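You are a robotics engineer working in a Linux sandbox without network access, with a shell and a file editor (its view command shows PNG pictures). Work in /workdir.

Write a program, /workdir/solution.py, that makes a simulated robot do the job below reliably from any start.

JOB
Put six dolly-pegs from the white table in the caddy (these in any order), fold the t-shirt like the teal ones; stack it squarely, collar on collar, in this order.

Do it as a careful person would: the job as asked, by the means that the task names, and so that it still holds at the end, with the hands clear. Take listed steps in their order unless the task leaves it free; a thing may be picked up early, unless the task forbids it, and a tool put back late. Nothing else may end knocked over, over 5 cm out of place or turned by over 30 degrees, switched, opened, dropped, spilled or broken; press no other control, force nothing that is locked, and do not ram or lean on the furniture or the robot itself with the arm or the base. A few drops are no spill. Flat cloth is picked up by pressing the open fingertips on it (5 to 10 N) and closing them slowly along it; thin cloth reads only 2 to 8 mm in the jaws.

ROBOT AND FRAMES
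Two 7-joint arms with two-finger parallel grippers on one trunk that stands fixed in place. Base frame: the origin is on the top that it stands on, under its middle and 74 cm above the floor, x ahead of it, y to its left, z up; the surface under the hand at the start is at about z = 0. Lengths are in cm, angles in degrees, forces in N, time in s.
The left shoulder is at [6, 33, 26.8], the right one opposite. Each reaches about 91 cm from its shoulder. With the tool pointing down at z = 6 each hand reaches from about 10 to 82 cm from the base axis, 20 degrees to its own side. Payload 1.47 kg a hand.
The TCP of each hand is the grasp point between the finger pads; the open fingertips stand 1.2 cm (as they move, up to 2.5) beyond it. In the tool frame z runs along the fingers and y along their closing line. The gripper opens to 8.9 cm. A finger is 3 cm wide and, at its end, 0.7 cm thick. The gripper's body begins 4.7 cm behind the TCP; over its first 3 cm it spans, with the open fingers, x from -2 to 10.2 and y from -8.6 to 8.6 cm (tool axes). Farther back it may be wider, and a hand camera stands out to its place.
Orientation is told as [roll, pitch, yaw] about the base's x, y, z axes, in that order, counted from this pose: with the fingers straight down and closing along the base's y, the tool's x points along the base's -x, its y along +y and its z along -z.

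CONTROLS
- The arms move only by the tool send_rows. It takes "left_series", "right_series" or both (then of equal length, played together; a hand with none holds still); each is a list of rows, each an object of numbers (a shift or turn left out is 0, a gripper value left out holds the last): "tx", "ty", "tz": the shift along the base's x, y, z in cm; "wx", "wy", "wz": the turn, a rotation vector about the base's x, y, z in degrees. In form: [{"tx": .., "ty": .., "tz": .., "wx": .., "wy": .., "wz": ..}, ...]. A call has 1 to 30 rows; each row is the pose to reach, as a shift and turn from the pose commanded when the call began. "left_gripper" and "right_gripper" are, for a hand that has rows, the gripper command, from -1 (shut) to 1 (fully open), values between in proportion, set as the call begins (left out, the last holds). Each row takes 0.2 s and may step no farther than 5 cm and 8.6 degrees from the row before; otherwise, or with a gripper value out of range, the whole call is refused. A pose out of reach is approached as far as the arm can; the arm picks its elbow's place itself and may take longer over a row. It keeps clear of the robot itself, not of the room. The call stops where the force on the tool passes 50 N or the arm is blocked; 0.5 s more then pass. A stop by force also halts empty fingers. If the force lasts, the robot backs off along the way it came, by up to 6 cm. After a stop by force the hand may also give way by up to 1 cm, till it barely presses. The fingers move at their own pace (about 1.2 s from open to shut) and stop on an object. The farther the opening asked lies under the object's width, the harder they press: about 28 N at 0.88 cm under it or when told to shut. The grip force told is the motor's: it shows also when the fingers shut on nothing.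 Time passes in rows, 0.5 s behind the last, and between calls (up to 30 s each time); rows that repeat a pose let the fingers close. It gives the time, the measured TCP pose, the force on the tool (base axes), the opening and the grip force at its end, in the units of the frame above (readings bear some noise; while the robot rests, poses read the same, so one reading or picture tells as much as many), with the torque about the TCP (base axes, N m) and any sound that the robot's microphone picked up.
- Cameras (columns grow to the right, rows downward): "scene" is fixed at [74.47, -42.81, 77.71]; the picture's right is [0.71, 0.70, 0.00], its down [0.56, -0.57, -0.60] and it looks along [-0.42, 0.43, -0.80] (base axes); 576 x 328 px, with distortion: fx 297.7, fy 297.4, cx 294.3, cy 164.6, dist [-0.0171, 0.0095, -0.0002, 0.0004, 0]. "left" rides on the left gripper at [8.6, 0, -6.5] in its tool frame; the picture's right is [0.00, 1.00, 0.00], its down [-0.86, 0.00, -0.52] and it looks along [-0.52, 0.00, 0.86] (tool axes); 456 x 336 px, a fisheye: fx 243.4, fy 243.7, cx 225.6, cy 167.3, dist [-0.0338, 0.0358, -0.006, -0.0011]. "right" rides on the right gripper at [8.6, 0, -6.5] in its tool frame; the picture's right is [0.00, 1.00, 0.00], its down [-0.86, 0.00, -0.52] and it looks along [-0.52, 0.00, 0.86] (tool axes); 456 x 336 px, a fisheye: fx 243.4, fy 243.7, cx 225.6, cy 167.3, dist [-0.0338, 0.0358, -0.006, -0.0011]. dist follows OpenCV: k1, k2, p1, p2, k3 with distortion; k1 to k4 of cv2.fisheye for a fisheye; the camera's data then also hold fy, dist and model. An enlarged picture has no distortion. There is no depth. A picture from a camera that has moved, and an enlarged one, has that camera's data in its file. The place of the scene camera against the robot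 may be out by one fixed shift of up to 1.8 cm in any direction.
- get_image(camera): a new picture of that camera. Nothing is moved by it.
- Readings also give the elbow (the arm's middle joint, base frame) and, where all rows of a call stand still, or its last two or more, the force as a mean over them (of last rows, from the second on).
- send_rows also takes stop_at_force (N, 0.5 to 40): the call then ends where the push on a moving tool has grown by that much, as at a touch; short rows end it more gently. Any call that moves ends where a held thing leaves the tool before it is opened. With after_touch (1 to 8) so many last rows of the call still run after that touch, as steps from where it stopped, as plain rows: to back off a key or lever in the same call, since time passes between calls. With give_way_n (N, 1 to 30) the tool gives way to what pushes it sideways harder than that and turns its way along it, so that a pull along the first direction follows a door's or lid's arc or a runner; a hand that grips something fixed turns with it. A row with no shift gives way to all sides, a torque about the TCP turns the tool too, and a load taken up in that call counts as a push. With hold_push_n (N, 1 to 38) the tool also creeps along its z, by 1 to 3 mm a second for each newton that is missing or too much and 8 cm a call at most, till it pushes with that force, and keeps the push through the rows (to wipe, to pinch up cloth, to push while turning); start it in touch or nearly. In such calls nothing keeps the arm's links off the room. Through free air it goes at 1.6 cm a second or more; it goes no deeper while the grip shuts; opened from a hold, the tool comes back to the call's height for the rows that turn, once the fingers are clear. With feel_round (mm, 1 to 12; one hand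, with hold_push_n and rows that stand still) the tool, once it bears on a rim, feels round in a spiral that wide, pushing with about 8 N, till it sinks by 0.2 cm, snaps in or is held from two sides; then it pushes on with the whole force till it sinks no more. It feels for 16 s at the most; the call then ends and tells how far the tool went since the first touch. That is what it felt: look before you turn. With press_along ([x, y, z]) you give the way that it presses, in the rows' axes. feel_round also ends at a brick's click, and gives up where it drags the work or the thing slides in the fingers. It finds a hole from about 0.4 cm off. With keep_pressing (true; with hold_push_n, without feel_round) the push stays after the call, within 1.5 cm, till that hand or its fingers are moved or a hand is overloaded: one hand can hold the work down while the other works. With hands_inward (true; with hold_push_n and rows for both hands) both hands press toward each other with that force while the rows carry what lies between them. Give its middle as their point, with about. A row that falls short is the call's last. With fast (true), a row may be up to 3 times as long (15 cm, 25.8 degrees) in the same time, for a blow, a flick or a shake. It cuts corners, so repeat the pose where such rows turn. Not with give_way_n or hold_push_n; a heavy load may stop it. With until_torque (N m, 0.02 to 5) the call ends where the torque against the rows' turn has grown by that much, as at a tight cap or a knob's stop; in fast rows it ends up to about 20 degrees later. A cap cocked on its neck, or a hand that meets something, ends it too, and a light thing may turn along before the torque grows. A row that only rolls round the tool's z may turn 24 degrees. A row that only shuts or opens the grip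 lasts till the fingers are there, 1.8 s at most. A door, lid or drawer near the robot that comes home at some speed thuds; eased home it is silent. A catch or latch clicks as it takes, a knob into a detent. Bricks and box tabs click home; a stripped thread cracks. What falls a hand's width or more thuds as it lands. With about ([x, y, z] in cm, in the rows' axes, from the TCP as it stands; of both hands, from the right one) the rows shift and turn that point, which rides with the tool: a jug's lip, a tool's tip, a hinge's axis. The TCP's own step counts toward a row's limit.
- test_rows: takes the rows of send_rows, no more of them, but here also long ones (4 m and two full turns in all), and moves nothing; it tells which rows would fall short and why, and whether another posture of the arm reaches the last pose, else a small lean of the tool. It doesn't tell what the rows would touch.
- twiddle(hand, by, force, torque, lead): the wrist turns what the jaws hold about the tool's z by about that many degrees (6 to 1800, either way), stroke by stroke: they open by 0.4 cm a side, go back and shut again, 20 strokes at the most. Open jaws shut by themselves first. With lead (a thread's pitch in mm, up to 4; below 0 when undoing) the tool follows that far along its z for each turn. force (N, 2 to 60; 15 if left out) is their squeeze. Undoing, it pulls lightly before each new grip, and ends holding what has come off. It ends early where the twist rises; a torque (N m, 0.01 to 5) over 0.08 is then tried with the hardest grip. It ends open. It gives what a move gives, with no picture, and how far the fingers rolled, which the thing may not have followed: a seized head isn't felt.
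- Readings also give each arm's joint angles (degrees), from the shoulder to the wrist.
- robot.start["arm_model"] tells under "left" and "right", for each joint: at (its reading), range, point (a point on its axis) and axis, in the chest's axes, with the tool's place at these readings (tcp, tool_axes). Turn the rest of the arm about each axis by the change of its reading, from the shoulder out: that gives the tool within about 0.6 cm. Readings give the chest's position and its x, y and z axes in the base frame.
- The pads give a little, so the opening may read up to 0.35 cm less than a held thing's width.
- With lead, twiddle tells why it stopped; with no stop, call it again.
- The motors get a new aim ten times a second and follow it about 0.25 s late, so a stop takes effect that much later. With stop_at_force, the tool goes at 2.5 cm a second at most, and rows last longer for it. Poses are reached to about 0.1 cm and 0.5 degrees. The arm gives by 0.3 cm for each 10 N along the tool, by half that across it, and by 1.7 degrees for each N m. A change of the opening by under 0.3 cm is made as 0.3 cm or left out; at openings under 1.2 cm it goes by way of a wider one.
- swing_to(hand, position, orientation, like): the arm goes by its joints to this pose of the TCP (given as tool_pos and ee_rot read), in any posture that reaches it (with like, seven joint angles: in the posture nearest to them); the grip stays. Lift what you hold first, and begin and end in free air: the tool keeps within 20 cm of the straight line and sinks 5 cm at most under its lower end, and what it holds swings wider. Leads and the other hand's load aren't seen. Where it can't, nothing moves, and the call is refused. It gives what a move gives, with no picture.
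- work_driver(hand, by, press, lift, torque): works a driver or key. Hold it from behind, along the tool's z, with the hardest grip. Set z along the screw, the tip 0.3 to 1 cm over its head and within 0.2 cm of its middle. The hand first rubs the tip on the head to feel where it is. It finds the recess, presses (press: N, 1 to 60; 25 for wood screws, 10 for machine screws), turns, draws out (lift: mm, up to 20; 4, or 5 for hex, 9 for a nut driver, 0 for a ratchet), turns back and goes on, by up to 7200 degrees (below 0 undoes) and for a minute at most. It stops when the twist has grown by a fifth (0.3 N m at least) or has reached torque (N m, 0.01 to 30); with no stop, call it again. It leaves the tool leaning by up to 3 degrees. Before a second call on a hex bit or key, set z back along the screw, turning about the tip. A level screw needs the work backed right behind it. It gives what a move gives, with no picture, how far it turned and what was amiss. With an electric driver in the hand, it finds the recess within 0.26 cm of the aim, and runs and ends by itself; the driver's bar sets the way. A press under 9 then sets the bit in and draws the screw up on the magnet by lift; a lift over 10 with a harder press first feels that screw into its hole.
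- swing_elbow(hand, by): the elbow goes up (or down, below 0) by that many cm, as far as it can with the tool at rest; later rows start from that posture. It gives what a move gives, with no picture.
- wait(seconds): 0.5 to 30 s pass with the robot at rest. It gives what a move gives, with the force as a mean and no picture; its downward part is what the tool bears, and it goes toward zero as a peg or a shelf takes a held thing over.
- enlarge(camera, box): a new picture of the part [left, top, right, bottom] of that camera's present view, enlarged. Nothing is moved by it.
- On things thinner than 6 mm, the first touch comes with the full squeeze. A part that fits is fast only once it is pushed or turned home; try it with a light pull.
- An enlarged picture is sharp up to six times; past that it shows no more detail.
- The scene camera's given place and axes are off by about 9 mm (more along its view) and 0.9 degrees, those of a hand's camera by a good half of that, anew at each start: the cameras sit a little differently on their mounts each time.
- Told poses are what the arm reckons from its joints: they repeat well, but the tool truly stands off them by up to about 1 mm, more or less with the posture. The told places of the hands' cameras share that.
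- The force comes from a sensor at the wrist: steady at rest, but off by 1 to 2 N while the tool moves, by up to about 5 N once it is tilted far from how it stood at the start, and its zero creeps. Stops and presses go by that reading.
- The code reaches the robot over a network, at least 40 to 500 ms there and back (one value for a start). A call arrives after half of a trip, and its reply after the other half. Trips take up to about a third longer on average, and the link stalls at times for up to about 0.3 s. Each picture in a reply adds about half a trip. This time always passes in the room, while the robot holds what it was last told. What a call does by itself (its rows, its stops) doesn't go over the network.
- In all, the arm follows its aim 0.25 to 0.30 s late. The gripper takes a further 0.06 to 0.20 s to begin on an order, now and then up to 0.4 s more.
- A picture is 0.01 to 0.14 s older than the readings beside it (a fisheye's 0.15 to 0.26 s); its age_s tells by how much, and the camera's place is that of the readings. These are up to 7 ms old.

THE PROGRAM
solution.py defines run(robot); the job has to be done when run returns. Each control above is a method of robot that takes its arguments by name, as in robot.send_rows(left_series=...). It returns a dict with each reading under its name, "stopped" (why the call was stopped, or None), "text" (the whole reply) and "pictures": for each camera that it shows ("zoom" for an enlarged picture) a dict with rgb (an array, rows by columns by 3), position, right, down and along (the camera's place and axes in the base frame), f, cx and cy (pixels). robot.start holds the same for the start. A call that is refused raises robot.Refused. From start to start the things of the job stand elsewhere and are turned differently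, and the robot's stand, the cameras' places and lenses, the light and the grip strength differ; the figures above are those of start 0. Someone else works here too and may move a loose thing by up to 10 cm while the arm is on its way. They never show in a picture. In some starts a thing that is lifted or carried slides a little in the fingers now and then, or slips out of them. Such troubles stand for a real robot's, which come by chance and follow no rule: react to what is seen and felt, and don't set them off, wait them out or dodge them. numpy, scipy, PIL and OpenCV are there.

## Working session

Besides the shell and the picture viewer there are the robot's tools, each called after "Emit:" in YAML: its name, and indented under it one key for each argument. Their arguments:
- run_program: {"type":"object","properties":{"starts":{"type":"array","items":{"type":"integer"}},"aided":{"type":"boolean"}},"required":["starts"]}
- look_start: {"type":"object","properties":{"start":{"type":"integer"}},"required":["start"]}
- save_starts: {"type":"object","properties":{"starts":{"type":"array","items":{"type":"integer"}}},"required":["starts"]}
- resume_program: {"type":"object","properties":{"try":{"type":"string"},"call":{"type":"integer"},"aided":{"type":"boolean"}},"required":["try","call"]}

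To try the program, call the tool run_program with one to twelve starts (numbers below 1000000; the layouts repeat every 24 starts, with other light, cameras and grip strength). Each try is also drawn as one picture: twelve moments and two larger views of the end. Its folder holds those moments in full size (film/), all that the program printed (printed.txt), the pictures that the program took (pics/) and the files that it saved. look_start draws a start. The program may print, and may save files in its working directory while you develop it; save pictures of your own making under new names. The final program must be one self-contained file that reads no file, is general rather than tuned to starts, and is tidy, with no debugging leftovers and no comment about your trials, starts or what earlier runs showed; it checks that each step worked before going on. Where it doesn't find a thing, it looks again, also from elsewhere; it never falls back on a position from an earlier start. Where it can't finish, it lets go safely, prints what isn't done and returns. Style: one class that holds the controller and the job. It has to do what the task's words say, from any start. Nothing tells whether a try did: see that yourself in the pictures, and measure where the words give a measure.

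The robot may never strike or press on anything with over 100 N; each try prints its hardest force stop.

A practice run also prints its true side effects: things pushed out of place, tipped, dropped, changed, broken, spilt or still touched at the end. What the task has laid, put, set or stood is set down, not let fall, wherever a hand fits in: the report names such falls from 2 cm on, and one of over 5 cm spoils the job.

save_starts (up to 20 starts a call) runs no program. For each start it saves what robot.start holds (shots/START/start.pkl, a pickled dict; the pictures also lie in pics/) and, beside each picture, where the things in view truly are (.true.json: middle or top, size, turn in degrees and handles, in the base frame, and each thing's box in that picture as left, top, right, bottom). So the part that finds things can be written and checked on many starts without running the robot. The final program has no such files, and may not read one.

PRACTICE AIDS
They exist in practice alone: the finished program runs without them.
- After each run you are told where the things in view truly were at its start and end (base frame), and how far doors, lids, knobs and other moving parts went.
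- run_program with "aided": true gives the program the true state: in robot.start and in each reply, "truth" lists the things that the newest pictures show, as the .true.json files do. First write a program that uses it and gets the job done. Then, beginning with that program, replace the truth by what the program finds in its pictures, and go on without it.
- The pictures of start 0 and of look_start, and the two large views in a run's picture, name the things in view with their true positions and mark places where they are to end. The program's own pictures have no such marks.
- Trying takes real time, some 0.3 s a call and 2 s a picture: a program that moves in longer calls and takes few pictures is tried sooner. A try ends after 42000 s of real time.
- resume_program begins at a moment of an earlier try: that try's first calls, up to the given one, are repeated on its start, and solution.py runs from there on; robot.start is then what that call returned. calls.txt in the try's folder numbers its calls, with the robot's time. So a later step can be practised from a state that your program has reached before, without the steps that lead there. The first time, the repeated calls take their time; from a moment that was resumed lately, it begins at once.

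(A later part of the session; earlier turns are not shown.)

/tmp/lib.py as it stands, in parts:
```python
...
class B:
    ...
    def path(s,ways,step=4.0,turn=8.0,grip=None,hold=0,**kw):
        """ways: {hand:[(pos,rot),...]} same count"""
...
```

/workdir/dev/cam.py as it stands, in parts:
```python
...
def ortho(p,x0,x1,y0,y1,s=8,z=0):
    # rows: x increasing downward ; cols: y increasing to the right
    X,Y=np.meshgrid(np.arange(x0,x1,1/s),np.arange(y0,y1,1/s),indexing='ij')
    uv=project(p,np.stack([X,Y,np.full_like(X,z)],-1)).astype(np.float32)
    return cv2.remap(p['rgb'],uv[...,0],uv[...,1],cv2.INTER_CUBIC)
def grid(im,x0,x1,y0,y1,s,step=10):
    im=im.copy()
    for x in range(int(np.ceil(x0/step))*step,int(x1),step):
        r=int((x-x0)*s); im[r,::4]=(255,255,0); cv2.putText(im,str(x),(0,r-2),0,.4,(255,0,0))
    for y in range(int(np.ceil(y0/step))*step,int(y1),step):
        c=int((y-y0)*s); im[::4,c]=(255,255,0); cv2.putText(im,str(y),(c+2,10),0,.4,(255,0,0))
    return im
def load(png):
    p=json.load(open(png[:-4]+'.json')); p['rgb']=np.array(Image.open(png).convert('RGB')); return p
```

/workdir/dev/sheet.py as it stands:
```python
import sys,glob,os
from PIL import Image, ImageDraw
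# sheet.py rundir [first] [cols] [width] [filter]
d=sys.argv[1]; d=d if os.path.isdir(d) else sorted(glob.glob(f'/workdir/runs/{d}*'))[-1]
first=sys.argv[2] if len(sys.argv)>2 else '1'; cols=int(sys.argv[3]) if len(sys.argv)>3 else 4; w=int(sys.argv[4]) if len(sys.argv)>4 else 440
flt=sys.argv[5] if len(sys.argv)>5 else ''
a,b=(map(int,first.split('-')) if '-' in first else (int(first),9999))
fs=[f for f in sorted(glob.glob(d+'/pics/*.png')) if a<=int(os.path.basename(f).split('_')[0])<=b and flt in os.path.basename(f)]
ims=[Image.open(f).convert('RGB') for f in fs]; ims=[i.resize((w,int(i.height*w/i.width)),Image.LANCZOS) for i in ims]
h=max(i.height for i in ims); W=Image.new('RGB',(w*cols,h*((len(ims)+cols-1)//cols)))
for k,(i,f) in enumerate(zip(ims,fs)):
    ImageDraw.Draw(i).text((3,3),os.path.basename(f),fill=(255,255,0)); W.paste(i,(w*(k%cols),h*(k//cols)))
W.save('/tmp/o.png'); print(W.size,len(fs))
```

Emit:
run_program:
  starts: [10,15,6]
  aided: true

```text
start 10: the program ran to its end; ended at 38 s after 24 calls; force stops 0; side effects: none; picture: runs/006_start10/film.png
truly, at the start (base frame, cm): dolly-peg middle [40.8, -10.0, 0.8], turned -34.0 degrees; caddy top [17.8, -8.4, 0.4], turned -75.0 degrees; dolly-peg middle [59.5, -23.7, 0.8], turned 148.0 degrees; dolly-peg middle [53.3, -4.9, 0.8], turned -108.0 degrees; dolly-peg middle [32.3, -21.9, 0.8], turned -50.0 degrees; dolly-peg middle [52.8, -14.9, 0.8], turned 158.0 degrees; dolly-peg middle [44.9, -26.9, 0.8], turned -92.0 degrees; small orange t-shirt middle [40.4, 25.0, 0.2], its own corners (two of the hem, then the upper outer ends) [[63.7, 8.6, 0.2], [63.3, 41.9, 0.2], [28.6, 50.1, 0.3], [29.3, -0.4, 0.3]], the middle of its top edge [20.1, 24.7, 0.2], 100%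 lying open; caddy middle [17.8, -8.4, 2.5], turned -75.0 degrees
truly, at the end (base frame, cm): dolly-peg middle [40.8, -10.0, 0.8], turned -34.0 degrees; caddy top [17.8, -8.4, 0.4], turned -75.0 degrees; dolly-peg middle [59.5, -23.7, 0.8], turned 148.0 degrees; dolly-peg middle [53.3, -4.9, 0.8], turned -108.0 degrees; dolly-peg middle [32.3, -21.9, 0.8], turned -50.0 degrees; dolly-peg middle [52.8, -14.9, 0.8], turned 158.0 degrees; dolly-peg middle [44.9, -26.9, 0.8], turned -92.0 degrees; small orange t-shirt middle [44.5, 22.8, 0.7], its own corners (two of the hem, then the upper outer ends) [[47.4, 45.9, 0.2], [41.5, 45.7, 0.1], [48.5, 12.8, 0.1], [39.1, 11.5, 0.9]], the middle of its top edge [44.3, 2.8, 0.2], 52% lying open; caddy middle [17.8, -8.4, 2.5], turned -75.0 degrees
1
[  21] press t=12.1 None | l [61.76, 15.94, 2.74] [0.1, 0.1, -179.0] F[-2.0, 0.5, 5.9] w2.99 g0.2 | r [23.27, 15.5, 2.7] [0.0, -0.1, -179.4] F[-0.1, -0.7, 4.0] w2.99 g0.1
[ 137] shut t=18.3 None | l [61.81, 15.86, 2.72] [0.2, 0.1, -179.3] F[-0.8, 0.1, 7.2] w0.53 g4.5 | r [23.31, 15.68, 2.67] [-0.2, 0.4, -179.4] F[0.3, -1.0, 8.1] w0.36 g28.4
[ 208] hang t=22.7 None | l [49.75, 44.45, 38.03] [-0.3, -0.2, -90.1] F[0.0, -1.3, -0.1] w0.48 g3.3 | r [49.92, 5.26, 38.07] [0.2, -0.1, -90.2] F[-0.1, 1.3, -0.4] w0.32 g28.0
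   T {'centre': [49.6, 22.6, 24.3], 'top_z': 36.6, 'own_corners': [[50.8, 46.1, 29.9], [49.7, 45.5, 10.6], [46.1, 11.2, 2.7], [51.6, 11.4, 21.5]], 'lies_open': 0.11, 'neck': [49.9, 2.4, 27.5]}
[ 266] lay t=25.5 None | l [34.03, 44.51, 21.04] [0.2, -0.1, -89.9] F[0.0, -1.4, -0.4] w0.48 g3.5 | r [33.94, 5.58, 21.03] [0.1, -0.2, -89.8] F[0.0, 0.7, -0.4] w0.32 g28.4
   T {'centre': [36.0, 22.8, 8.6], 'top_z': 19.6, 'own_corners': [[35.2, 46.3, 13.0], [40.9, 45.7, 0.2], [47.5, 12.6, 0.1], [36.0, 11.5, 4.4]], 'lies_open': 0.31, 'neck': [34.8, 2.7, 10.5]}
[ 322] lay t=27.6 None | l [43.06, 44.36, 12.0] [-0.2, 0.4, -89.9] F[0.4, -0.5, -0.2] w0.48 g3.1 | r [43.07, 5.55, 11.91] [0.0, -0.3, -89.9] F[0.2, 1.0, -0.4] w0.32 g28.0
   T {'centre': [40.5, 22.8, 3.1], 'top_z': 10.6, 'own_corners': [[43.4, 46.2, 3.9], [40.9, 45.7, 0.2], [47.5, 12.6, 0.1], [37.2, 11.6, 0.7]], 'lies_open': 0.36, 'neck': [40.4, 2.5, 2.1]}
[ 391] lay t=29.6 None | l [52.04, 44.45, 3.48] [-0.1, 0.0, -89.9] F[0.1, -0.4, 0.3] w0.48 g3.7 | r [52.04, 5.46, 3.6] [-0.1, 0.2, -89.9] F[-0.5, 0.8, 0.3] w0.32 g27.6
   T {'centre': [44.5, 22.7, 0.7], 'top_z': 2.1, 'own_corners': [[47.3, 46.1, 0.2], [41.5, 45.7, 0.1], [48.4, 12.6, 0.1], [39.2, 11.4, 0.8]], 'lies_open': 0.52, 'neck': [44.2, 2.6, 0.2]}
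[ 457] up t=33.8 None | l [51.93, 44.5, 28.48] [0.2, -0.1, -89.9] F[0.3, 0.3, 0.2] w2.96 g0.1 | r [51.98, 5.44, 28.49] [-0.1, 0.1, -89.9] F[-0.3, 0.2, -0.5] w3.04 g0.1
   T {'centre': [44.5, 22.8, 0.7], 'top_z': 2.1, 'own_corners': [[47.4, 45.9, 0.2], [41.5, 45.7, 0.1], [48.5, 12.8, 0.1], [39.1, 11.5, 0.9]], 'lies_open': 0.52, 'neck': [44.3, 2.8, 0.2]}
[ 462] up t=37.9 None | l [45.01, 24.95, 30.0] [0.1, -0.1, -90.0] F[0.1, 0.0, -0.2] w8.87 g0.0 | r [39.98, -24.95, 30.08] [0.0, 0.3, -179.8] F[0.0, 0.0, 0.0] w8.87 g0.0
   T {'centre': [44.5, 22.8, 0.7], 'top_z': 2.1, 'own_corners': [[47.4, 45.9, 0.2], [41.5, 45.7, 0.1], [48.5, 12.8, 0.1], [39.1, 11.5, 0.9]], 'lies_open': 0.52, 'neck': [44.3, 2.8, 0.2]}

start 15: the program ran to its end; ended at 36 s after 24 calls; force stops 0; side effects: none; picture: runs/006_start15/film.png
truly, at the start (base frame, cm): dolly-peg middle [60.3, -28.8, 0.8], turned -86.0 degrees; caddy top [32.2, -15.2, 0.4], turned 87.0 degrees; dolly-peg middle [54.8, -4.5, 0.8], turned -20.0 degrees; dolly-peg middle [20.7, -38.3, 0.8], turned 157.0 degrees; dolly-peg middle [46.1, -23.2, 0.8], turned 0.0 degrees; dolly-peg middle [53.1, -34.3, 0.8], turned 9.0 degrees; dolly-peg middle [34.8, -40.2, 0.8], turned 81.0 degrees; small orange t-shirt middle [45.4, 19.0, 0.2], its own corners (two of the hem, then the upper outer ends) [[68.5, 2.3, 0.2], [68.6, 35.6, 0.2], [33.9, 44.2, 0.3], [33.9, -6.2, 0.3]], the middle of its top edge [25.1, 19.0, 0.2], 100% lying open; caddy middle [32.2, -15.2, 2.5], turned 87.0 degrees
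truly, at the end (base frame, cm): dolly-peg middle [60.3, -28.8, 0.8], turned -86.0 degrees; caddy top [32.2, -15.2, 0.4], turned 87.0 degrees; dolly-peg middle [54.8, -4.5, 0.8], turned -20.0 degrees; dolly-peg middle [20.7, -38.3, 0.8], turned 157.0 degrees; dolly-peg middle [46.1, -23.2, 0.8], turned 0.0 degrees; dolly-peg middle [53.1, -34.3, 0.8], turned 9.0 degrees; dolly-peg middle [34.8, -40.2, 0.8], turned 81.0 degrees; small orange t-shirt middle [43.7, 17.0, 0.7], its own corners (two of the hem, then the upper outer ends) [[46.4, 40.1, 0.2], [41.2, 39.6, 0.2], [51.1, 6.3, 0.1], [37.8, 6.0, 0.6]], the middle of its top edge [43.4, -3.0, 0.2], 51% lying open; caddy middle [32.2, -15.2, 2.5], turned 87.0 degrees
g0.1
[  23] press t=11.7 None | l [66.56, 9.57, 2.78] [0.1, 0.0, -179.9] F[-1.6, 0.9, 5.5] w2.96 g0.3 | r [28.16, 9.83, 2.82] [-0.3, 0.2, 179.9] F[-0.8, -1.8, 7.4] w2.99 g0.3
[ 152] shut t=17.9 None | l [66.68, 9.52, 2.75] [0.0, 0.3, -180.0] F[-0.6, 0.5, 7.1] w0.41 g27.9 | r [28.26, 9.86, 2.82] [-0.2, 0.3, 179.9] F[0.3, 0.9, 6.2] w0.54 g4.1
[ 343] hang t=22.2 None | l [49.75, 38.51, 37.99] [0.0, -0.2, -90.2] F[0.4, -1.9, -0.5] w0.37 g28.1 | r [49.82, -0.61, 38.06] [0.1, -0.2, -90.3] F[-0.3, 1.5, -0.9] w0.31 g28.0
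   T {'centre': [49.8, 16.8, 24.3], 'top_z': 36.6, 'own_corners': [[50.8, 40.2, 30.0], [49.9, 39.8, 10.8], [47.2, 5.6, 2.4], [52.1, 5.7, 21.5]], 'lies_open': 0.12, 'neck': [49.8, -3.5, 27.3]}
[ 470] lay t=25.1 None | l [32.04, 38.43, 18.49] [0.1, -0.2, -90.2] F[0.6, -0.8, -0.4] w0.37 g27.9 | r [31.99, -0.57, 18.52] [0.1, -0.1, -89.8] F[-0.4, 1.0, -0.1] w0.31 g27.7
   T {'centre': [33.9, 16.8, 6.9], 'top_z': 17.1, 'own_corners': [[32.6, 40.2, 10.5], [38.7, 39.7, 0.2], [48.3, 6.2, 0.1], [33.6, 5.7, 1.9]], 'lies_open': 0.34, 'neck': [32.2, -3.4, 7.9]}
[ 524] lay t=26.7 None | l [41.04, 38.5, 11.54] [-0.2, 0.1, -89.9] F[0.3, -1.1, -0.4] w0.37 g27.7 | r [41.06, -0.51, 11.51] [0.1, 0.0, -89.8] F[-0.3, 1.5, 0.0] w0.31 g27.7
   T {'centre': [38.7, 16.9, 2.9], 'top_z': 10.1, 'own_corners': [[41.3, 40.2, 3.5], [38.7, 39.8, 0.2], [48.3, 6.2, 0.1], [34.8, 6.2, 0.5]], 'lies_open': 0.36, 'neck': [38.4, -3.3, 1.4]}
[ 593] lay t=28.4 None | l [51.0, 38.43, 3.47] [-0.1, 0.0, -89.9] F[-0.1, -0.8, 0.5] w0.41 g27.9 | r [51.05, -0.42, 3.53] [-0.1, 0.0, -90.3] F[-0.7, 1.4, 1.0] w0.31 g27.5
   T {'centre': [43.7, 16.7, 0.7], 'top_z': 2.1, 'own_corners': [[46.4, 40.2, 0.2], [41.2, 39.6, 0.2], [51.0, 5.8, 0.1], [37.9, 5.7, 0.6]], 'lies_open': 0.5, 'neck': [43.2, -3.4, 0.2]}
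[ 666] up t=32.5 None | l [50.95, 38.49, 28.47] [0.1, 0.1, -89.9] F[0.2, 0.2, 0.0] w2.96 g0.0 | r [51.02, -0.51, 28.58] [0.0, 0.0, -90.3] F[-0.3, -0.4, -0.2] w3.03 g0.1
   T {'centre': [43.7, 17.0, 0.7], 'top_z': 2.0, 'own_corners': [[46.4, 40.1, 0.2], [41.2, 39.6, 0.2], [51.1, 6.3, 0.1], [37.8, 6.0, 0.6]], 'lies_open': 0.51, 'neck': [43.4, -3.0, 0.2]}
[ 671] up t=35.7 None | l [44.97, 18.95, 29.98] [0.2, 0.1, -89.7] F[0.2, 0.2, -0.3] w8.84 g0.0 | r [39.9, -24.97, 29.91] [-0.2, 0.1, 179.9] F[-0.3, 0.1, -0.1] w8.87 g0.1
   T {'centre': [43.7, 17.0, 0.7], 'top_z': 2.0, 'own_corners': [[46.4, 40.1, 0.2], [41.2, 39.6, 0.2], [51.1, 6.3, 0.1], [37.8, 6.0, 0.6]], 'lies_open': 0.51, 'neck': [43.4, -3.0, 0.2]}

start 6: the program ran to its end; ended at 43 s after 24 calls; force stops 0; side effects: none; picture: runs/006_start6/film.png
truly, at the start (base frame, cm): dolly-peg middle [46.3, -32.3, 0.8], turned -93.0 degrees; caddy top [25.1, -29.2, 0.4], turned 94.0 degrees; dolly-peg middle [54.6, -13.1, 0.8], turned -83.0 degrees; dolly-peg middle [22.9, -14.5, 0.8], turned -42.0 degrees; dolly-peg middle [48.3, -23.2, 0.8], turned -134.0 degrees; dolly-peg middle [16.6, -6.0, 0.8], turned 41.0 degrees; dolly-peg middle [10.1, -18.5, 0.8], turned -45.0 degrees; small orange t-shirt middle [38.4, 24.0, 0.2], its own corners (two of the hem, then the upper outer ends) [[61.1, 6.8, 0.2], [62.0, 40.0, 0.2], [27.6, 49.5, 0.3], [26.3, -0.9, 0.3]], the middle of its top edge [18.1, 24.5, 0.2], 100% lying open; caddy middle [25.1, -29.2, 2.5], turned 94.0 degrees
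truly, at the end (base frame, cm): dolly-peg middle [46.3, -32.3, 0.8], turned -93.0 degrees; caddy top [25.1, -29.2, 0.4], turned 94.0 degrees; dolly-peg middle [54.6, -13.1, 0.8], turned -83.0 degrees; dolly-peg middle [22.9, -14.5, 0.8], turned -42.0 degrees; dolly-peg middle [48.3, -23.2, 0.8], turned -134.0 degrees; dolly-peg middle [16.6, -6.0, 0.8], turned 41.0 degrees; dolly-peg middle [10.1, -18.5, 0.8], turned -45.0 degrees; small orange t-shirt middle [45.8, 21.8, 0.7], its own corners (two of the hem, then the upper outer ends) [[48.6, 44.9, 0.2], [44.3, 44.7, 0.2], [50.0, 11.5, 0.1], [39.8, 10.5, 0.5]], the middle of its top edge [45.0, 1.8, 0.2], 50% lying open; caddy middle [25.1, -29.2, 2.5], turned 94.0 degrees
0.2, 0.4, -0.2] w2.96 g0.0
[  22] press t=11.3 None | l [59.46, 14.09, 2.76] [0.1, 0.1, 178.5] F[-1.8, 0.3, 6.1] w3.03 g0.1 | r [20.91, 15.17, 2.74] [-0.1, 0.1, 178.3] F[-0.6, -0.8, 6.3] w3.0 g0.3
[ 140] shut t=17.8 None | l [59.54, 14.08, 2.7] [0.1, 0.1, 178.5] F[-0.6, 0.1, 7.8] w0.41 g27.5 | r [21.0, 15.3, 2.74] [-0.1, 0.3, 178.7] F[0.2, 0.2, 6.8] w0.44 g8.2
[ 230] hang t=22.5 None | l [49.84, 43.49, 38.04] [-0.3, -0.2, -90.3] F[0.2, -1.1, -0.1] w0.41 g28.1 | r [49.87, 4.3, 38.08] [-0.1, -0.2, -90.4] F[0.1, 1.3, -0.2] w0.41 g7.8
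   T {'centre': [49.6, 21.7, 24.2], 'top_z': 36.7, 'own_corners': [[50.6, 45.1, 30.0], [48.2, 44.7, 10.7], [48.0, 10.3, 2.3], [51.4, 10.4, 21.3]], 'lies_open': 0.11, 'neck': [50.3, 1.5, 27.3]}
[ 330] lay t=26.2 None | l [33.92, 43.46, 19.48] [0.4, 0.1, -89.8] F[0.2, -1.0, -0.3] w0.41 g27.9 | r [34.0, 4.45, 19.5] [0.0, -0.2, -90.0] F[0.0, 1.1, 0.0] w0.41 g8.1
   T {'centre': [36.0, 21.8, 7.5], 'top_z': 18.2, 'own_corners': [[34.8, 45.2, 11.6], [41.0, 44.7, 0.2], [48.1, 11.5, 0.1], [35.0, 10.5, 2.7]], 'lies_open': 0.33, 'neck': [34.1, 1.6, 8.8]}
[ 422] lay t=29.3 None | l [44.11, 43.36, 9.46] [-0.1, 0.0, -89.9] F[0.0, -0.5, 0.1] w0.41 g28.1 | r [44.07, 4.4, 9.51] [0.0, -0.1, -89.9] F[0.2, 0.9, 0.1] w0.41 g7.1
   T {'centre': [40.6, 21.8, 2.1], 'top_z': 8.1, 'own_corners': [[43.7, 45.1, 1.6], [41.0, 44.7, 0.2], [48.1, 11.5, 0.1], [36.5, 10.7, 0.5]], 'lies_open': 0.4, 'neck': [39.1, 1.6, 0.8]}
[ 489] lay t=32.2 None | l [52.96, 43.39, 3.55] [-0.1, 0.0, -89.9] F[0.0, -0.8, 0.4] w0.41 g27.5 | r [52.92, 4.46, 3.5] [0.2, 0.1, -89.9] F[0.1, 1.2, 0.6] w0.41 g7.5
   T {'centre': [45.9, 21.8, 0.7], 'top_z': 2.2, 'own_corners': [[48.5, 45.1, 0.2], [44.3, 44.7, 0.2], [50.0, 11.4, 0.1], [39.9, 10.5, 0.5]], 'lies_open': 0.49, 'neck': [45.0, 1.6, 0.2]}
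[ 570] up t=37.8 None | l [52.94, 43.43, 28.65] [-0.1, 0.0, -89.9] F[0.0, -0.3, 0.1] w3.0 g0.1 | r [52.93, 4.46, 28.57] [0.4, 0.2, -89.9] F[0.3, 0.6, 0.5] w3.0 g0.1
   T {'centre': [45.8, 21.8, 0.7], 'top_z': 2.2, 'own_corners': [[48.6, 44.9, 0.2], [44.3, 44.7, 0.2], [50.0, 11.5, 0.1], [39.8, 10.5, 0.5]], 'lies_open': 0.5, 'neck': [45.0, 1.8, 0.2]}
[ 575] up t=42.1 None | l [44.94, 23.97, 29.96] [-0.1, 0.1, -90.2] F[0.0, -0.4, 0.1] w8.88 g0.2 | r [39.98, -25.02, 29.93] [-0.3, 0.1, 179.8] F[0.0, 0.0, 0.2] w8.88 g0.0
   T {'centre': [45.8, 21.8, 0.7], 'top_z': 2.2, 'own_corners': [[48.6, 44.9, 0.2], [44.3, 44.7, 0.2], [50.0, 11.5, 0.1], [39.8, 10.5, 0.5]], 'lies_open': 0.5, 'neck': [45.0, 1.8, 0.2]}
```

```bash
cd /workdir; ls runs; for d in runs/006* runs/007* runs/008*; do echo $d; cut -c1-260 $d/printed.txt; done
```

```text
003_start11
004_start11
005_start10
006_start10
006_start15
006_start6
runs/006_start10
swing [ 11.   4.   0. 116.  -0.  59.  12.] [18.2, 4.5, -7.7, 116.3, 0.7, 59.3, 11.2]
swing [ 59.  -6.   0. 129.  -0.  58.  58.] [60.5, -6.3, -1.7, 128.6, -0.4, 57.7, 58.3]
[  10] above t=10.8 None | l [61.62, 15.97, 3.21] [0.0, -0.2, -179.0] F[-0.6, 0.7, -0.6] w2.99 g0.1 | r [23.27, 15.49, 3.37] [0.2, -0.2, -179.3] F[-0.3, 0.4, 0.4] w2.99 g0.1
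[  21] press t=12.1 None | l [61.76, 15.94, 2.74] [0.1, 0.1, -179.0] F[-2.0, 0.5, 5.9] w2.99 g0.2 | r [23.27, 15.5, 2.7] [0.0, -0.1, -179.4] F[-0.1, -0.7, 4.0] w2.99 g0.1
[ 137] shut t=18.3 None | l [61.81, 15.86, 2.72] [0.2, 0.1, -179.3] F[-0.8, 0.1, 7.2] w0.53 g4.5 | r [23.31, 15.68, 2.67] [-0.2, 0.4, -179.4] F[0.3, -1.0, 8.1] w0.36 g28.4
[ 208] hang t=22.7 None | l [49.75, 44.45, 38.03] [-0.3, -0.2, -90.1] F[0.0, -1.3, -0.1] w0.48 g3.3 | r [49.92, 5.26, 38.07] [0.2, -0.1, -90.2] F[-0.1, 1.3, -0.4] w0.32 g28.0
   T {'centre': [49.6, 22.6, 24.3], 'top_z': 36.6, 'own_corners': [[50.8, 46.1, 29.9], [49.7, 45.5, 10.6], [46.1, 11.2, 2.7], [51.6, 11.4, 21.5]], 'lies_open': 0.11, 'neck': [49.9, 2.4, 27.5]}
[ 266] lay t=25.5 None | l [34.03, 44.51, 21.04] [0.2, -0.1, -89.9] F[0.0, -1.4, -0.4] w0.48 g3.5 | r [33.94, 5.58, 21.03] [0.1, -0.2, -89.8] F[0.0, 0.7, -0.4] w0.32 g28.4
   T {'centre': [36.0, 22.8, 8.6], 'top_z': 19.6, 'own_corners': [[35.2, 46.3, 13.0], [40.9, 45.7, 0.2], [47.5, 12.6, 0.1], [36.0, 11.5, 4.4]], 'lies_open': 0.31, 'neck': [34.8, 2.7, 10.5]}
[ 322] lay t=27.6 None | l [43.06, 44.36, 12.0] [-0.2, 0.4, -89.9] F[0.4, -0.5, -0.2] w0.48 g3.1 | r [43.07, 5.55, 11.91] [0.0, -0.3, -89.9] F[0.2, 1.0, -0.4] w0.32 g28.0
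   T {'centre': [40.5, 22.8, 3.1], 'top_z': 10.6, 'own_corners': [[43.4, 46.2, 3.9], [40.9, 45.7, 0.2], [47.5, 12.6, 0.1], [37.2, 11.6, 0.7]], 'lies_open': 0.36, 'neck': [40.4, 2.5, 2.1]}
[ 391] lay t=29.6 None | l [52.04, 44.45, 3.48] [-0.1, 0.0, -89.9] F[0.1, -0.4, 0.3] w0.48 g3.7 | r [52.04, 5.46, 3.6] [-0.1, 0.2, -89.9] F[-0.5, 0.8, 0.3] w0.32 g27.6
   T {'centre': [44.5, 22.7, 0.7], 'top_z': 2.1, 'own_corners': [[47.3, 46.1, 0.2], [41.5, 45.7, 0.1], [48.4, 12.6, 0.1], [39.2, 11.4, 0.8]], 'lies_open': 0.52, 'neck': [44.2, 2.6, 0.2]}
[ 457] up t=33.8 None | l [51.93, 44.5, 28.48] [0.2, -0.1, -89.9] F[0.3, 0.3, 0.2] w2.96 g0.1 | r [51.98, 5.44, 28.49] [-0.1, 0.1, -89.9] F[-0.3, 0.2, -0.5] w3.04 g0.1
   T {'centre': [44.5, 22.8, 0.7], 'top_z': 2.1, 'own_corners': [[47.4, 45.9, 0.2], [41.5, 45.7, 0.1], [48.5, 12.8, 0.1], [39.1, 11.5, 0.9]], 'lies_open': 0.52, 'neck': [44.3, 2.8, 0.2]}
[ 462] up t=37.9 None | l [45.01, 24.95, 30.0] [0.1, -0.1, -90.0] F[0.1, 0.0, -0.2] w8.87 g0.0 | r [39.98, -24.95, 30.08] [0.0, 0.3, -179.8] F[0.0, 0.0, 0.0] w8.87 g0.0
   T {'centre': [44.5, 22.8, 0.7], 'top_z': 2.1, 'own_corners': [[47.4, 45.9, 0.2], [41.5, 45.7, 0.1], [48.5, 12.8, 0.1], [39.1, 11.5, 0.9]], 'lies_open': 0.52, 'neck': [44.3, 2.8, 0.2]}
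runs/006_start15
swing [ 16.  16.   0. 101.   0.  63.  16.] [15.9, 16.3, 0.4, 100.9, -0.2, 63.0, 16.4]
swing [ 49. -10.   0. 132.   0.  57.  49.] [49.1, -9.5, -0.4, 132.0, -0.3, 57.7, 48.9]
[  11] above t=10.5 None | l [66.43, 9.62, 3.3] [0.0, -0.2, -179.9] F[0.3, 0.3, -0.4] w2.96 g0.1 | r [28.08, 9.69, 3.27] [-0.1, 0.0, 179.9] F[0.0, -0.1, 0.2] w2.99 g0.1
[  23] press t=11.7 None | l [66.56, 9.57, 2.78] [0.1, 0.0, -179.9] F[-1.6, 0.9, 5.5] w2.96 g0.3 | r [28.16, 9.83, 2.82] [-0.3, 0.2, 179.9] F[-0.8, -1.8, 7.4] w2.99 g0.3
[ 152] shut t=17.9 None | l [66.68, 9.52, 2.75] [0.0, 0.3, -180.0] F[-0.6, 0.5, 7.1] w0.41 g27.9 | r [28.26, 9.86, 2.82] [-0.2, 0.3, 179.9] F[0.3, 0.9, 6.2] w0.54 g4.1
[ 343] hang t=22.2 None | l [49.75, 38.51, 37.99] [0.0, -0.2, -90.2] F[0.4, -1.9, -0.5] w0.37 g28.1 | r [49.82, -0.61, 38.06] [0.1, -0.2, -90.3] F[-0.3, 1.5, -0.9] w0.31 g28.0
   T {'centre': [49.8, 16.8, 24.3], 'top_z': 36.6, 'own_corners': [[50.8, 40.2, 30.0], [49.9, 39.8, 10.8], [47.2, 5.6, 2.4], [52.1, 5.7, 21.5]], 'lies_open': 0.12, 'neck': [49.8, -3.5, 27.3]}
[ 470] lay t=25.1 None | l [32.04, 38.43, 18.49] [0.1, -0.2, -90.2] F[0.6, -0.8, -0.4] w0.37 g27.9 | r [31.99, -0.57, 18.52] [0.1, -0.1, -89.8] F[-0.4, 1.0, -0.1] w0.31 g27.7
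   T {'centre': [33.9, 16.8, 6.9], 'top_z': 17.1, 'own_corners': [[32.6, 40.2, 10.5], [38.7, 39.7, 0.2], [48.3, 6.2, 0.1], [33.6, 5.7, 1.9]], 'lies_open': 0.34, 'neck': [32.2, -3.4, 7.9]}
[ 524] lay t=26.7 None | l [41.04, 38.5, 11.54] [-0.2, 0.1, -89.9] F[0.3, -1.1, -0.4] w0.37 g27.7 | r [41.06, -0.51, 11.51] [0.1, 0.0, -89.8] F[-0.3, 1.5, 0.0] w0.31 g27.7
   T {'centre': [38.7, 16.9, 2.9], 'top_z': 10.1, 'own_corners': [[41.3, 40.2, 3.5], [38.7, 39.8, 0.2], [48.3, 6.2, 0.1], [34.8, 6.2, 0.5]], 'lies_open': 0.36, 'neck': [38.4, -3.3, 1.4]}
[ 593] lay t=28.4 None | l [51.0, 38.43, 3.47] [-0.1, 0.0, -89.9] F[-0.1, -0.8, 0.5] w0.41 g27.9 | r [51.05, -0.42, 3.53] [-0.1, 0.0, -90.3] F[-0.7, 1.4, 1.0] w0.31 g27.5
   T {'centre': [43.7, 16.7, 0.7], 'top_z': 2.1, 'own_corners': [[46.4, 40.2, 0.2], [41.2, 39.6, 0.2], [51.0, 5.8, 0.1], [37.9, 5.7, 0.6]], 'lies_open': 0.5, 'neck': [43.2, -3.4, 0.2]}
[ 666] up t=32.5 None | l [50.95, 38.49, 28.47] [0.1, 0.1, -89.9] F[0.2, 0.2, 0.0] w2.96 g0.0 | r [51.02, -0.51, 28.58] [0.0, 0.0, -90.3] F[-0.3, -0.4, -0.2] w3.03 g0.1
   T {'centre': [43.7, 17.0, 0.7], 'top_z': 2.0, 'own_corners': [[46.4, 40.1, 0.2], [41.2, 39.6, 0.2], [51.1, 6.3, 0.1], [37.8, 6.0, 0.6]], 'lies_open': 0.51, 'neck': [43.4, -3.0, 0.2]}
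[ 671] up t=35.7 None | l [44.97, 18.95, 29.98] [0.2, 0.1, -89.7] F[0.2, 0.2, -0.3] w8.84 g0.0 | r [39.9, -24.97, 29.91] [-0.2, 0.1, 179.9] F[-0.3, 0.1, -0.1] w8.87 g0.1
   T {'centre': [43.7, 17.0, 0.7], 'top_z': 2.0, 'own_corners': [[46.4, 40.1, 0.2], [41.2, 39.6, 0.2], [51.1, 6.3, 0.1], [37.8, 6.0, 0.6]], 'lies_open': 0.51, 'neck': [43.4, -3.0, 0.2]}
runs/006_start6
swing [ 13.   1.  -0. 121.  -0.  58.  12.] [16.1, 1.1, -2.7, 120.5, 0.2, 58.7, 11.9]
swing [ 61.  -9.  -0. 132.   0.  57.  63.] [58.3, -9.2, 2.9, 131.8, 0.4, 57.2, 62.3]
[   9] above t=9.8 None | l [59.41, 14.1, 3.34] [0.0, 0.0, 178.5] F[0.4, 0.0, -0.2] w3.0 g0.0 | r [20.94, 15.17, 3.29] [0.0, 0.0, 178.4] F[-0.2, 0.4, -0.2] w2.96 g0.0
[  22] press t=11.3 None | l [59.46, 14.09, 2.76] [0.1, 0.1, 178.5] F[-1.8, 0.3, 6.1] w3.03 g0.1 | r [20.91, 15.17, 2.74] [-0.1, 0.1, 178.3] F[-0.6, -0.8, 6.3] w3.0 g0.3
[ 140] shut t=17.8 None | l [59.54, 14.08, 2.7] [0.1, 0.1, 178.5] F[-0.6, 0.1, 7.8] w0.41 g27.5 | r [21.0, 15.3, 2.74] [-0.1, 0.3, 178.7] F[0.2, 0.2, 6.8] w0.44 g8.2
[ 230] hang t=22.5 None | l [49.84, 43.49, 38.04] [-0.3, -0.2, -90.3] F[0.2, -1.1, -0.1] w0.41 g28.1 | r [49.87, 4.3, 38.08] [-0.1, -0.2, -90.4] F[0.1, 1.3, -0.2] w0.41 g7.8
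   T {'centre': [49.6, 21.7, 24.2], 'top_z': 36.7, 'own_corners': [[50.6, 45.1, 30.0], [48.2, 44.7, 10.7], [48.0, 10.3, 2.3], [51.4, 10.4, 21.3]], 'lies_open': 0.11, 'neck': [50.3, 1.5, 27.3]}
[ 330] lay t=26.2 None | l [33.92, 43.46, 19.48] [0.4, 0.1, -89.8] F[0.2, -1.0, -0.3] w0.41 g27.9 | r [34.0, 4.45, 19.5] [0.0, -0.2, -90.0] F[0.0, 1.1, 0.0] w0.41 g8.1
   T {'centre': [36.0, 21.8, 7.5], 'top_z': 18.2, 'own_corners': [[34.8, 45.2, 11.6], [41.0, 44.7, 0.2], [48.1, 11.5, 0.1], [35.0, 10.5, 2.7]], 'lies_open': 0.33, 'neck': [34.1, 1.6, 8.8]}
[ 422] lay t=29.3 None | l [44.11, 43.36, 9.46] [-0.1, 0.0, -89.9] F[0.0, -0.5, 0.1] w0.41 g28.1 | r [44.07, 4.4, 9.51] [0.0, -0.1, -89.9] F[0.2, 0.9, 0.1] w0.41 g7.1
   T {'centre': [40.6, 21.8, 2.1], 'top_z': 8.1, 'own_corners': [[43.7, 45.1, 1.6], [41.0, 44.7, 0.2], [48.1, 11.5, 0.1], [36.5, 10.7, 0.5]], 'lies_open': 0.4, 'neck': [39.1, 1.6, 0.8]}
[ 489] lay t=32.2 None | l [52.96, 43.39, 3.55] [-0.1, 0.0, -89.9] F[0.0, -0.8, 0.4] w0.41 g27.5 | r [52.92, 4.46, 3.5] [0.2, 0.1, -89.9] F[0.1, 1.2, 0.6] w0.41 g7.5
   T {'centre': [45.9, 21.8, 0.7], 'top_z': 2.2, 'own_corners': [[48.5, 45.1, 0.2], [44.3, 44.7, 0.2], [50.0, 11.4, 0.1], [39.9, 10.5, 0.5]], 'lies_open': 0.49, 'neck': [45.0, 1.6, 0.2]}
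[ 570] up t=37.8 None | l [52.94, 43.43, 28.65] [-0.1, 0.0, -89.9] F[0.0, -0.3, 0.1] w3.0 g0.1 | r [52.93, 4.46, 28.57] [0.4, 0.2, -89.9] F[0.3, 0.6, 0.5] w3.0 g0.1
   T {'centre': [45.8, 21.8, 0.7], 'top_z': 2.2, 'own_corners': [[48.6, 44.9, 0.2], [44.3, 44.7, 0.2], [50.0, 11.5, 0.1], [39.8, 10.5, 0.5]], 'lies_open': 0.5, 'neck': [45.0, 1.8, 0.2]}
[ 575] up t=42.1 None | l [44.94, 23.97, 29.96] [-0.1, 0.1, -90.2] F[0.0, -0.4, 0.1] w8.88 g0.2 | r [39.98, -25.02, 29.93] [-0.3, 0.1, 179.8] F[0.0, 0.0, 0.2] w8.88 g0.0
   T {'centre': [45.8, 21.8, 0.7], 'top_z': 2.2, 'own_corners': [[48.6, 44.9, 0.2], [44.3, 44.7, 0.2], [50.0, 11.5, 0.1], [39.8, 10.5, 0.5]], 'lies_open': 0.5, 'neck': [45.0, 1.8, 0.2]}
runs/007*
runs/008*cut: 'runs/007*/printed.txt': No such file or directory
cut: 'runs/008*/printed.txt': No such file or directory
```

```bash
cd /workdir; python3 dev/sheet.py 006_start15 1 4 440
```

```text
(1760, 972) 12
```

View /tmp/o.png

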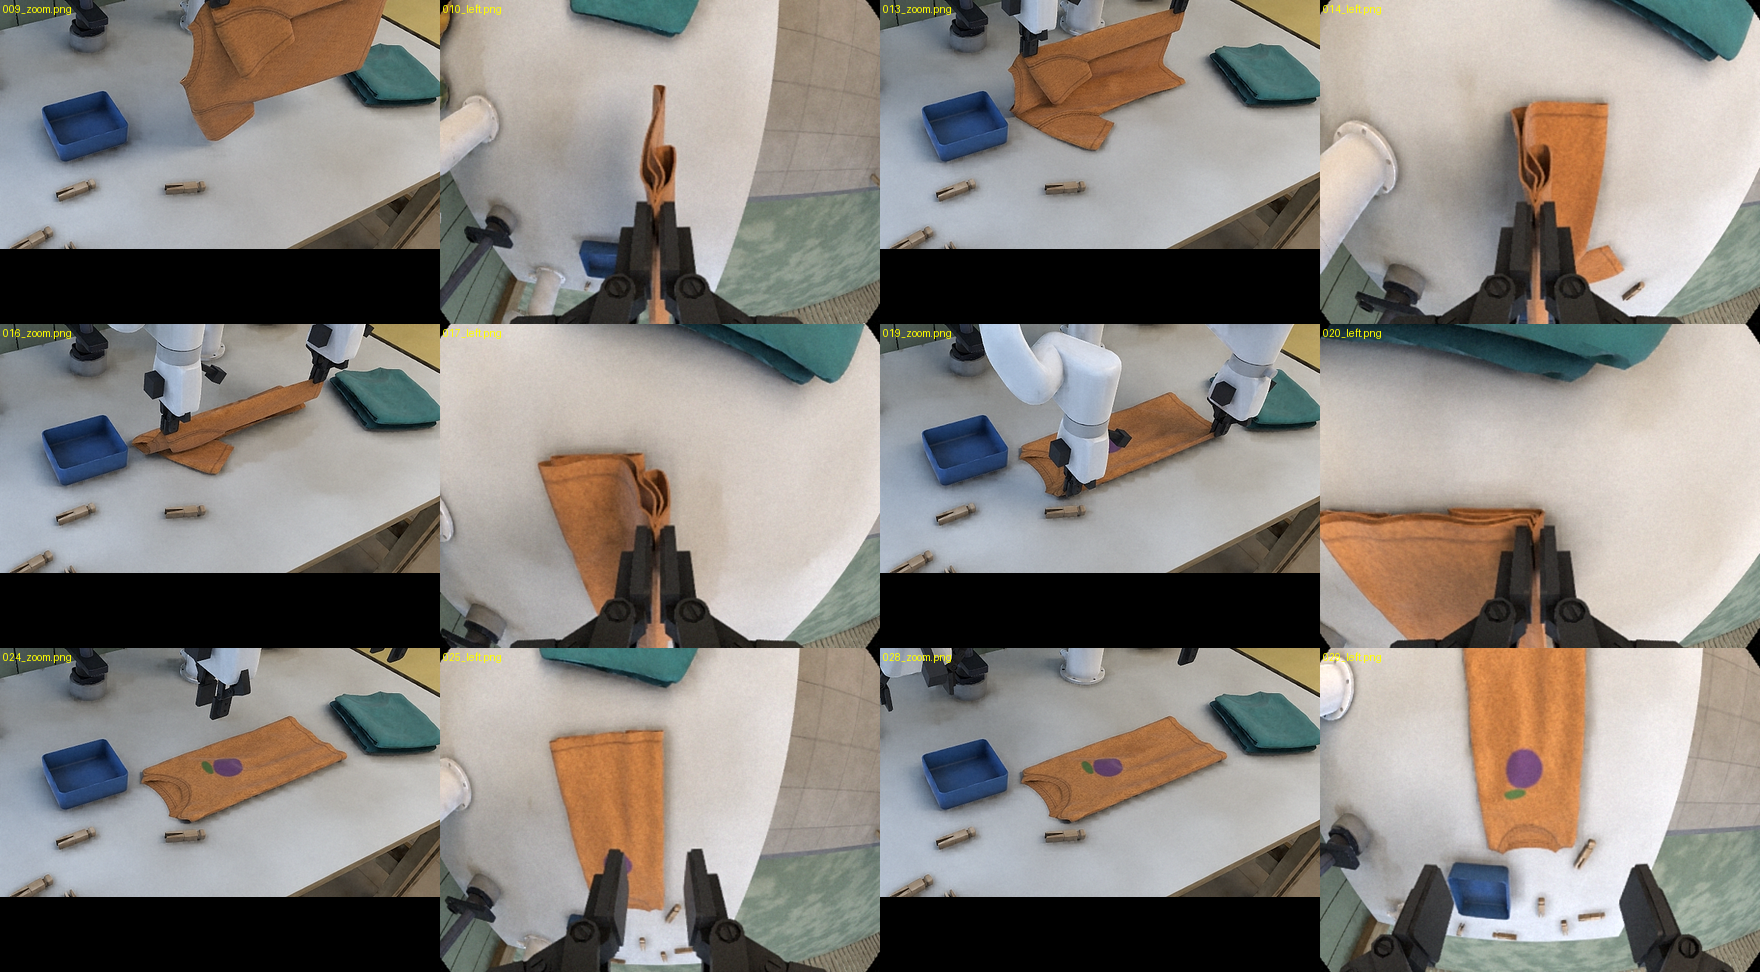

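```bash
cd /workdir; python3 -c "
import sys; sys.path.insert(0,'dev')
from cam import *
ims=[]
for s in (10,15,6):
    b=(28,60,-8,50); row=[]
    for n in ('028_zoom','029_left'):
        p=load(f'runs/006_start{s}/pics/{n}.png')
        row.append(grid(ortho(p,*b,s=12,z=0.8),*b,12,5))
    ims.append(np.hstack(row))
Image.fromarray(np.vstack(ims)).save('/tmp/o.png')
"
```

```text
Traceback (most recent call last):
  File "<string>", line 8, in <module>
    p=load(f'runs/006_start{s}/pics/{n}.png')
  File "/workdir/dev/cam.py", line 32, in load
    p=json.load(open(png[:-4]+'.json')); p['rgb']=np.array(Image.open(png).convert('RGB')); return p
                ~~~~^^^^^^^^^^^^^^^^^^
FileNotFoundError: [Errno 2] No such file or directory: 'runs/006_start6/pics/028_zoom.json'
```

View /tmp/o.png

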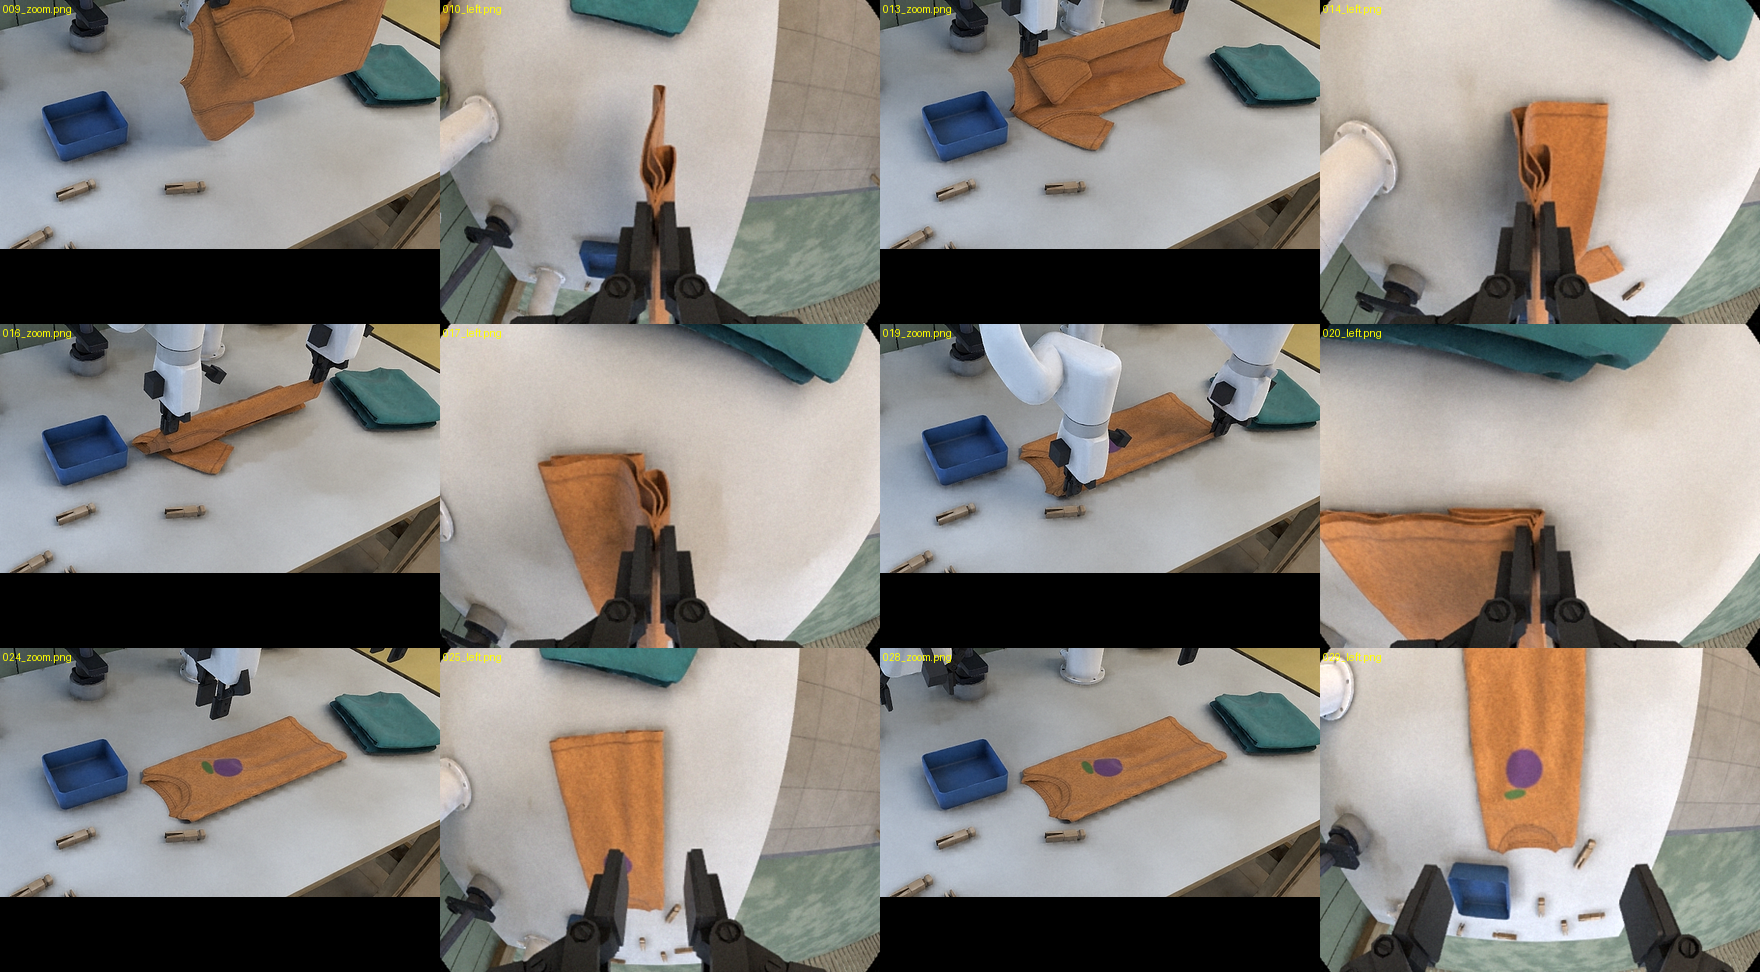

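```bash
cd /workdir; cat > dev/ov.py <<'E'
import sys,glob,os; sys.path.insert(0,'/workdir/dev')
from cam import *
# ov.py x0,x1,y0,y1,scale,z cols  run:cam:idx ...
v=list(map(float,sys.argv[1].split(','))); b=v[:4]; s=v[4]; z=v[5]; cols=int(sys.argv[2]); ims=[]
if os.path.exists('/tmp/o.png'): os.remove('/tmp/o.png')
for a in sys.argv[3:]:
    r,c,i=a.split(':'); d=sorted(glob.glob(f'/workdir/runs/{r}*'))[0]
    f=sorted(glob.glob(f'{d}/pics/*_{c}.png'))[int(i)]
    im=grid(ortho(load(f),*b,s=s,z=z),*b,s,5); cv2.putText(im,r+' '+os.path.basename(f),(20,im.shape[0]-8),0,.45,(255,255,255)); ims.append(im)
while len(ims)%cols: ims.append(ims[0]*0)
Image.fromarray(np.vstack([np.hstack(ims[i:i+cols]) for i in range(0,len(ims),cols)])).save('/tmp/o.png')
E
python3 dev/ov.py 30,58,-8,50,10,0.8 3 006_start10:zoom:-1 006_start15:zoom:-1 006_start6:zoom:-1 006_start10:left:-1 006_start15:left:-1 006_start6:left:-1
```

```text
(no output)
```

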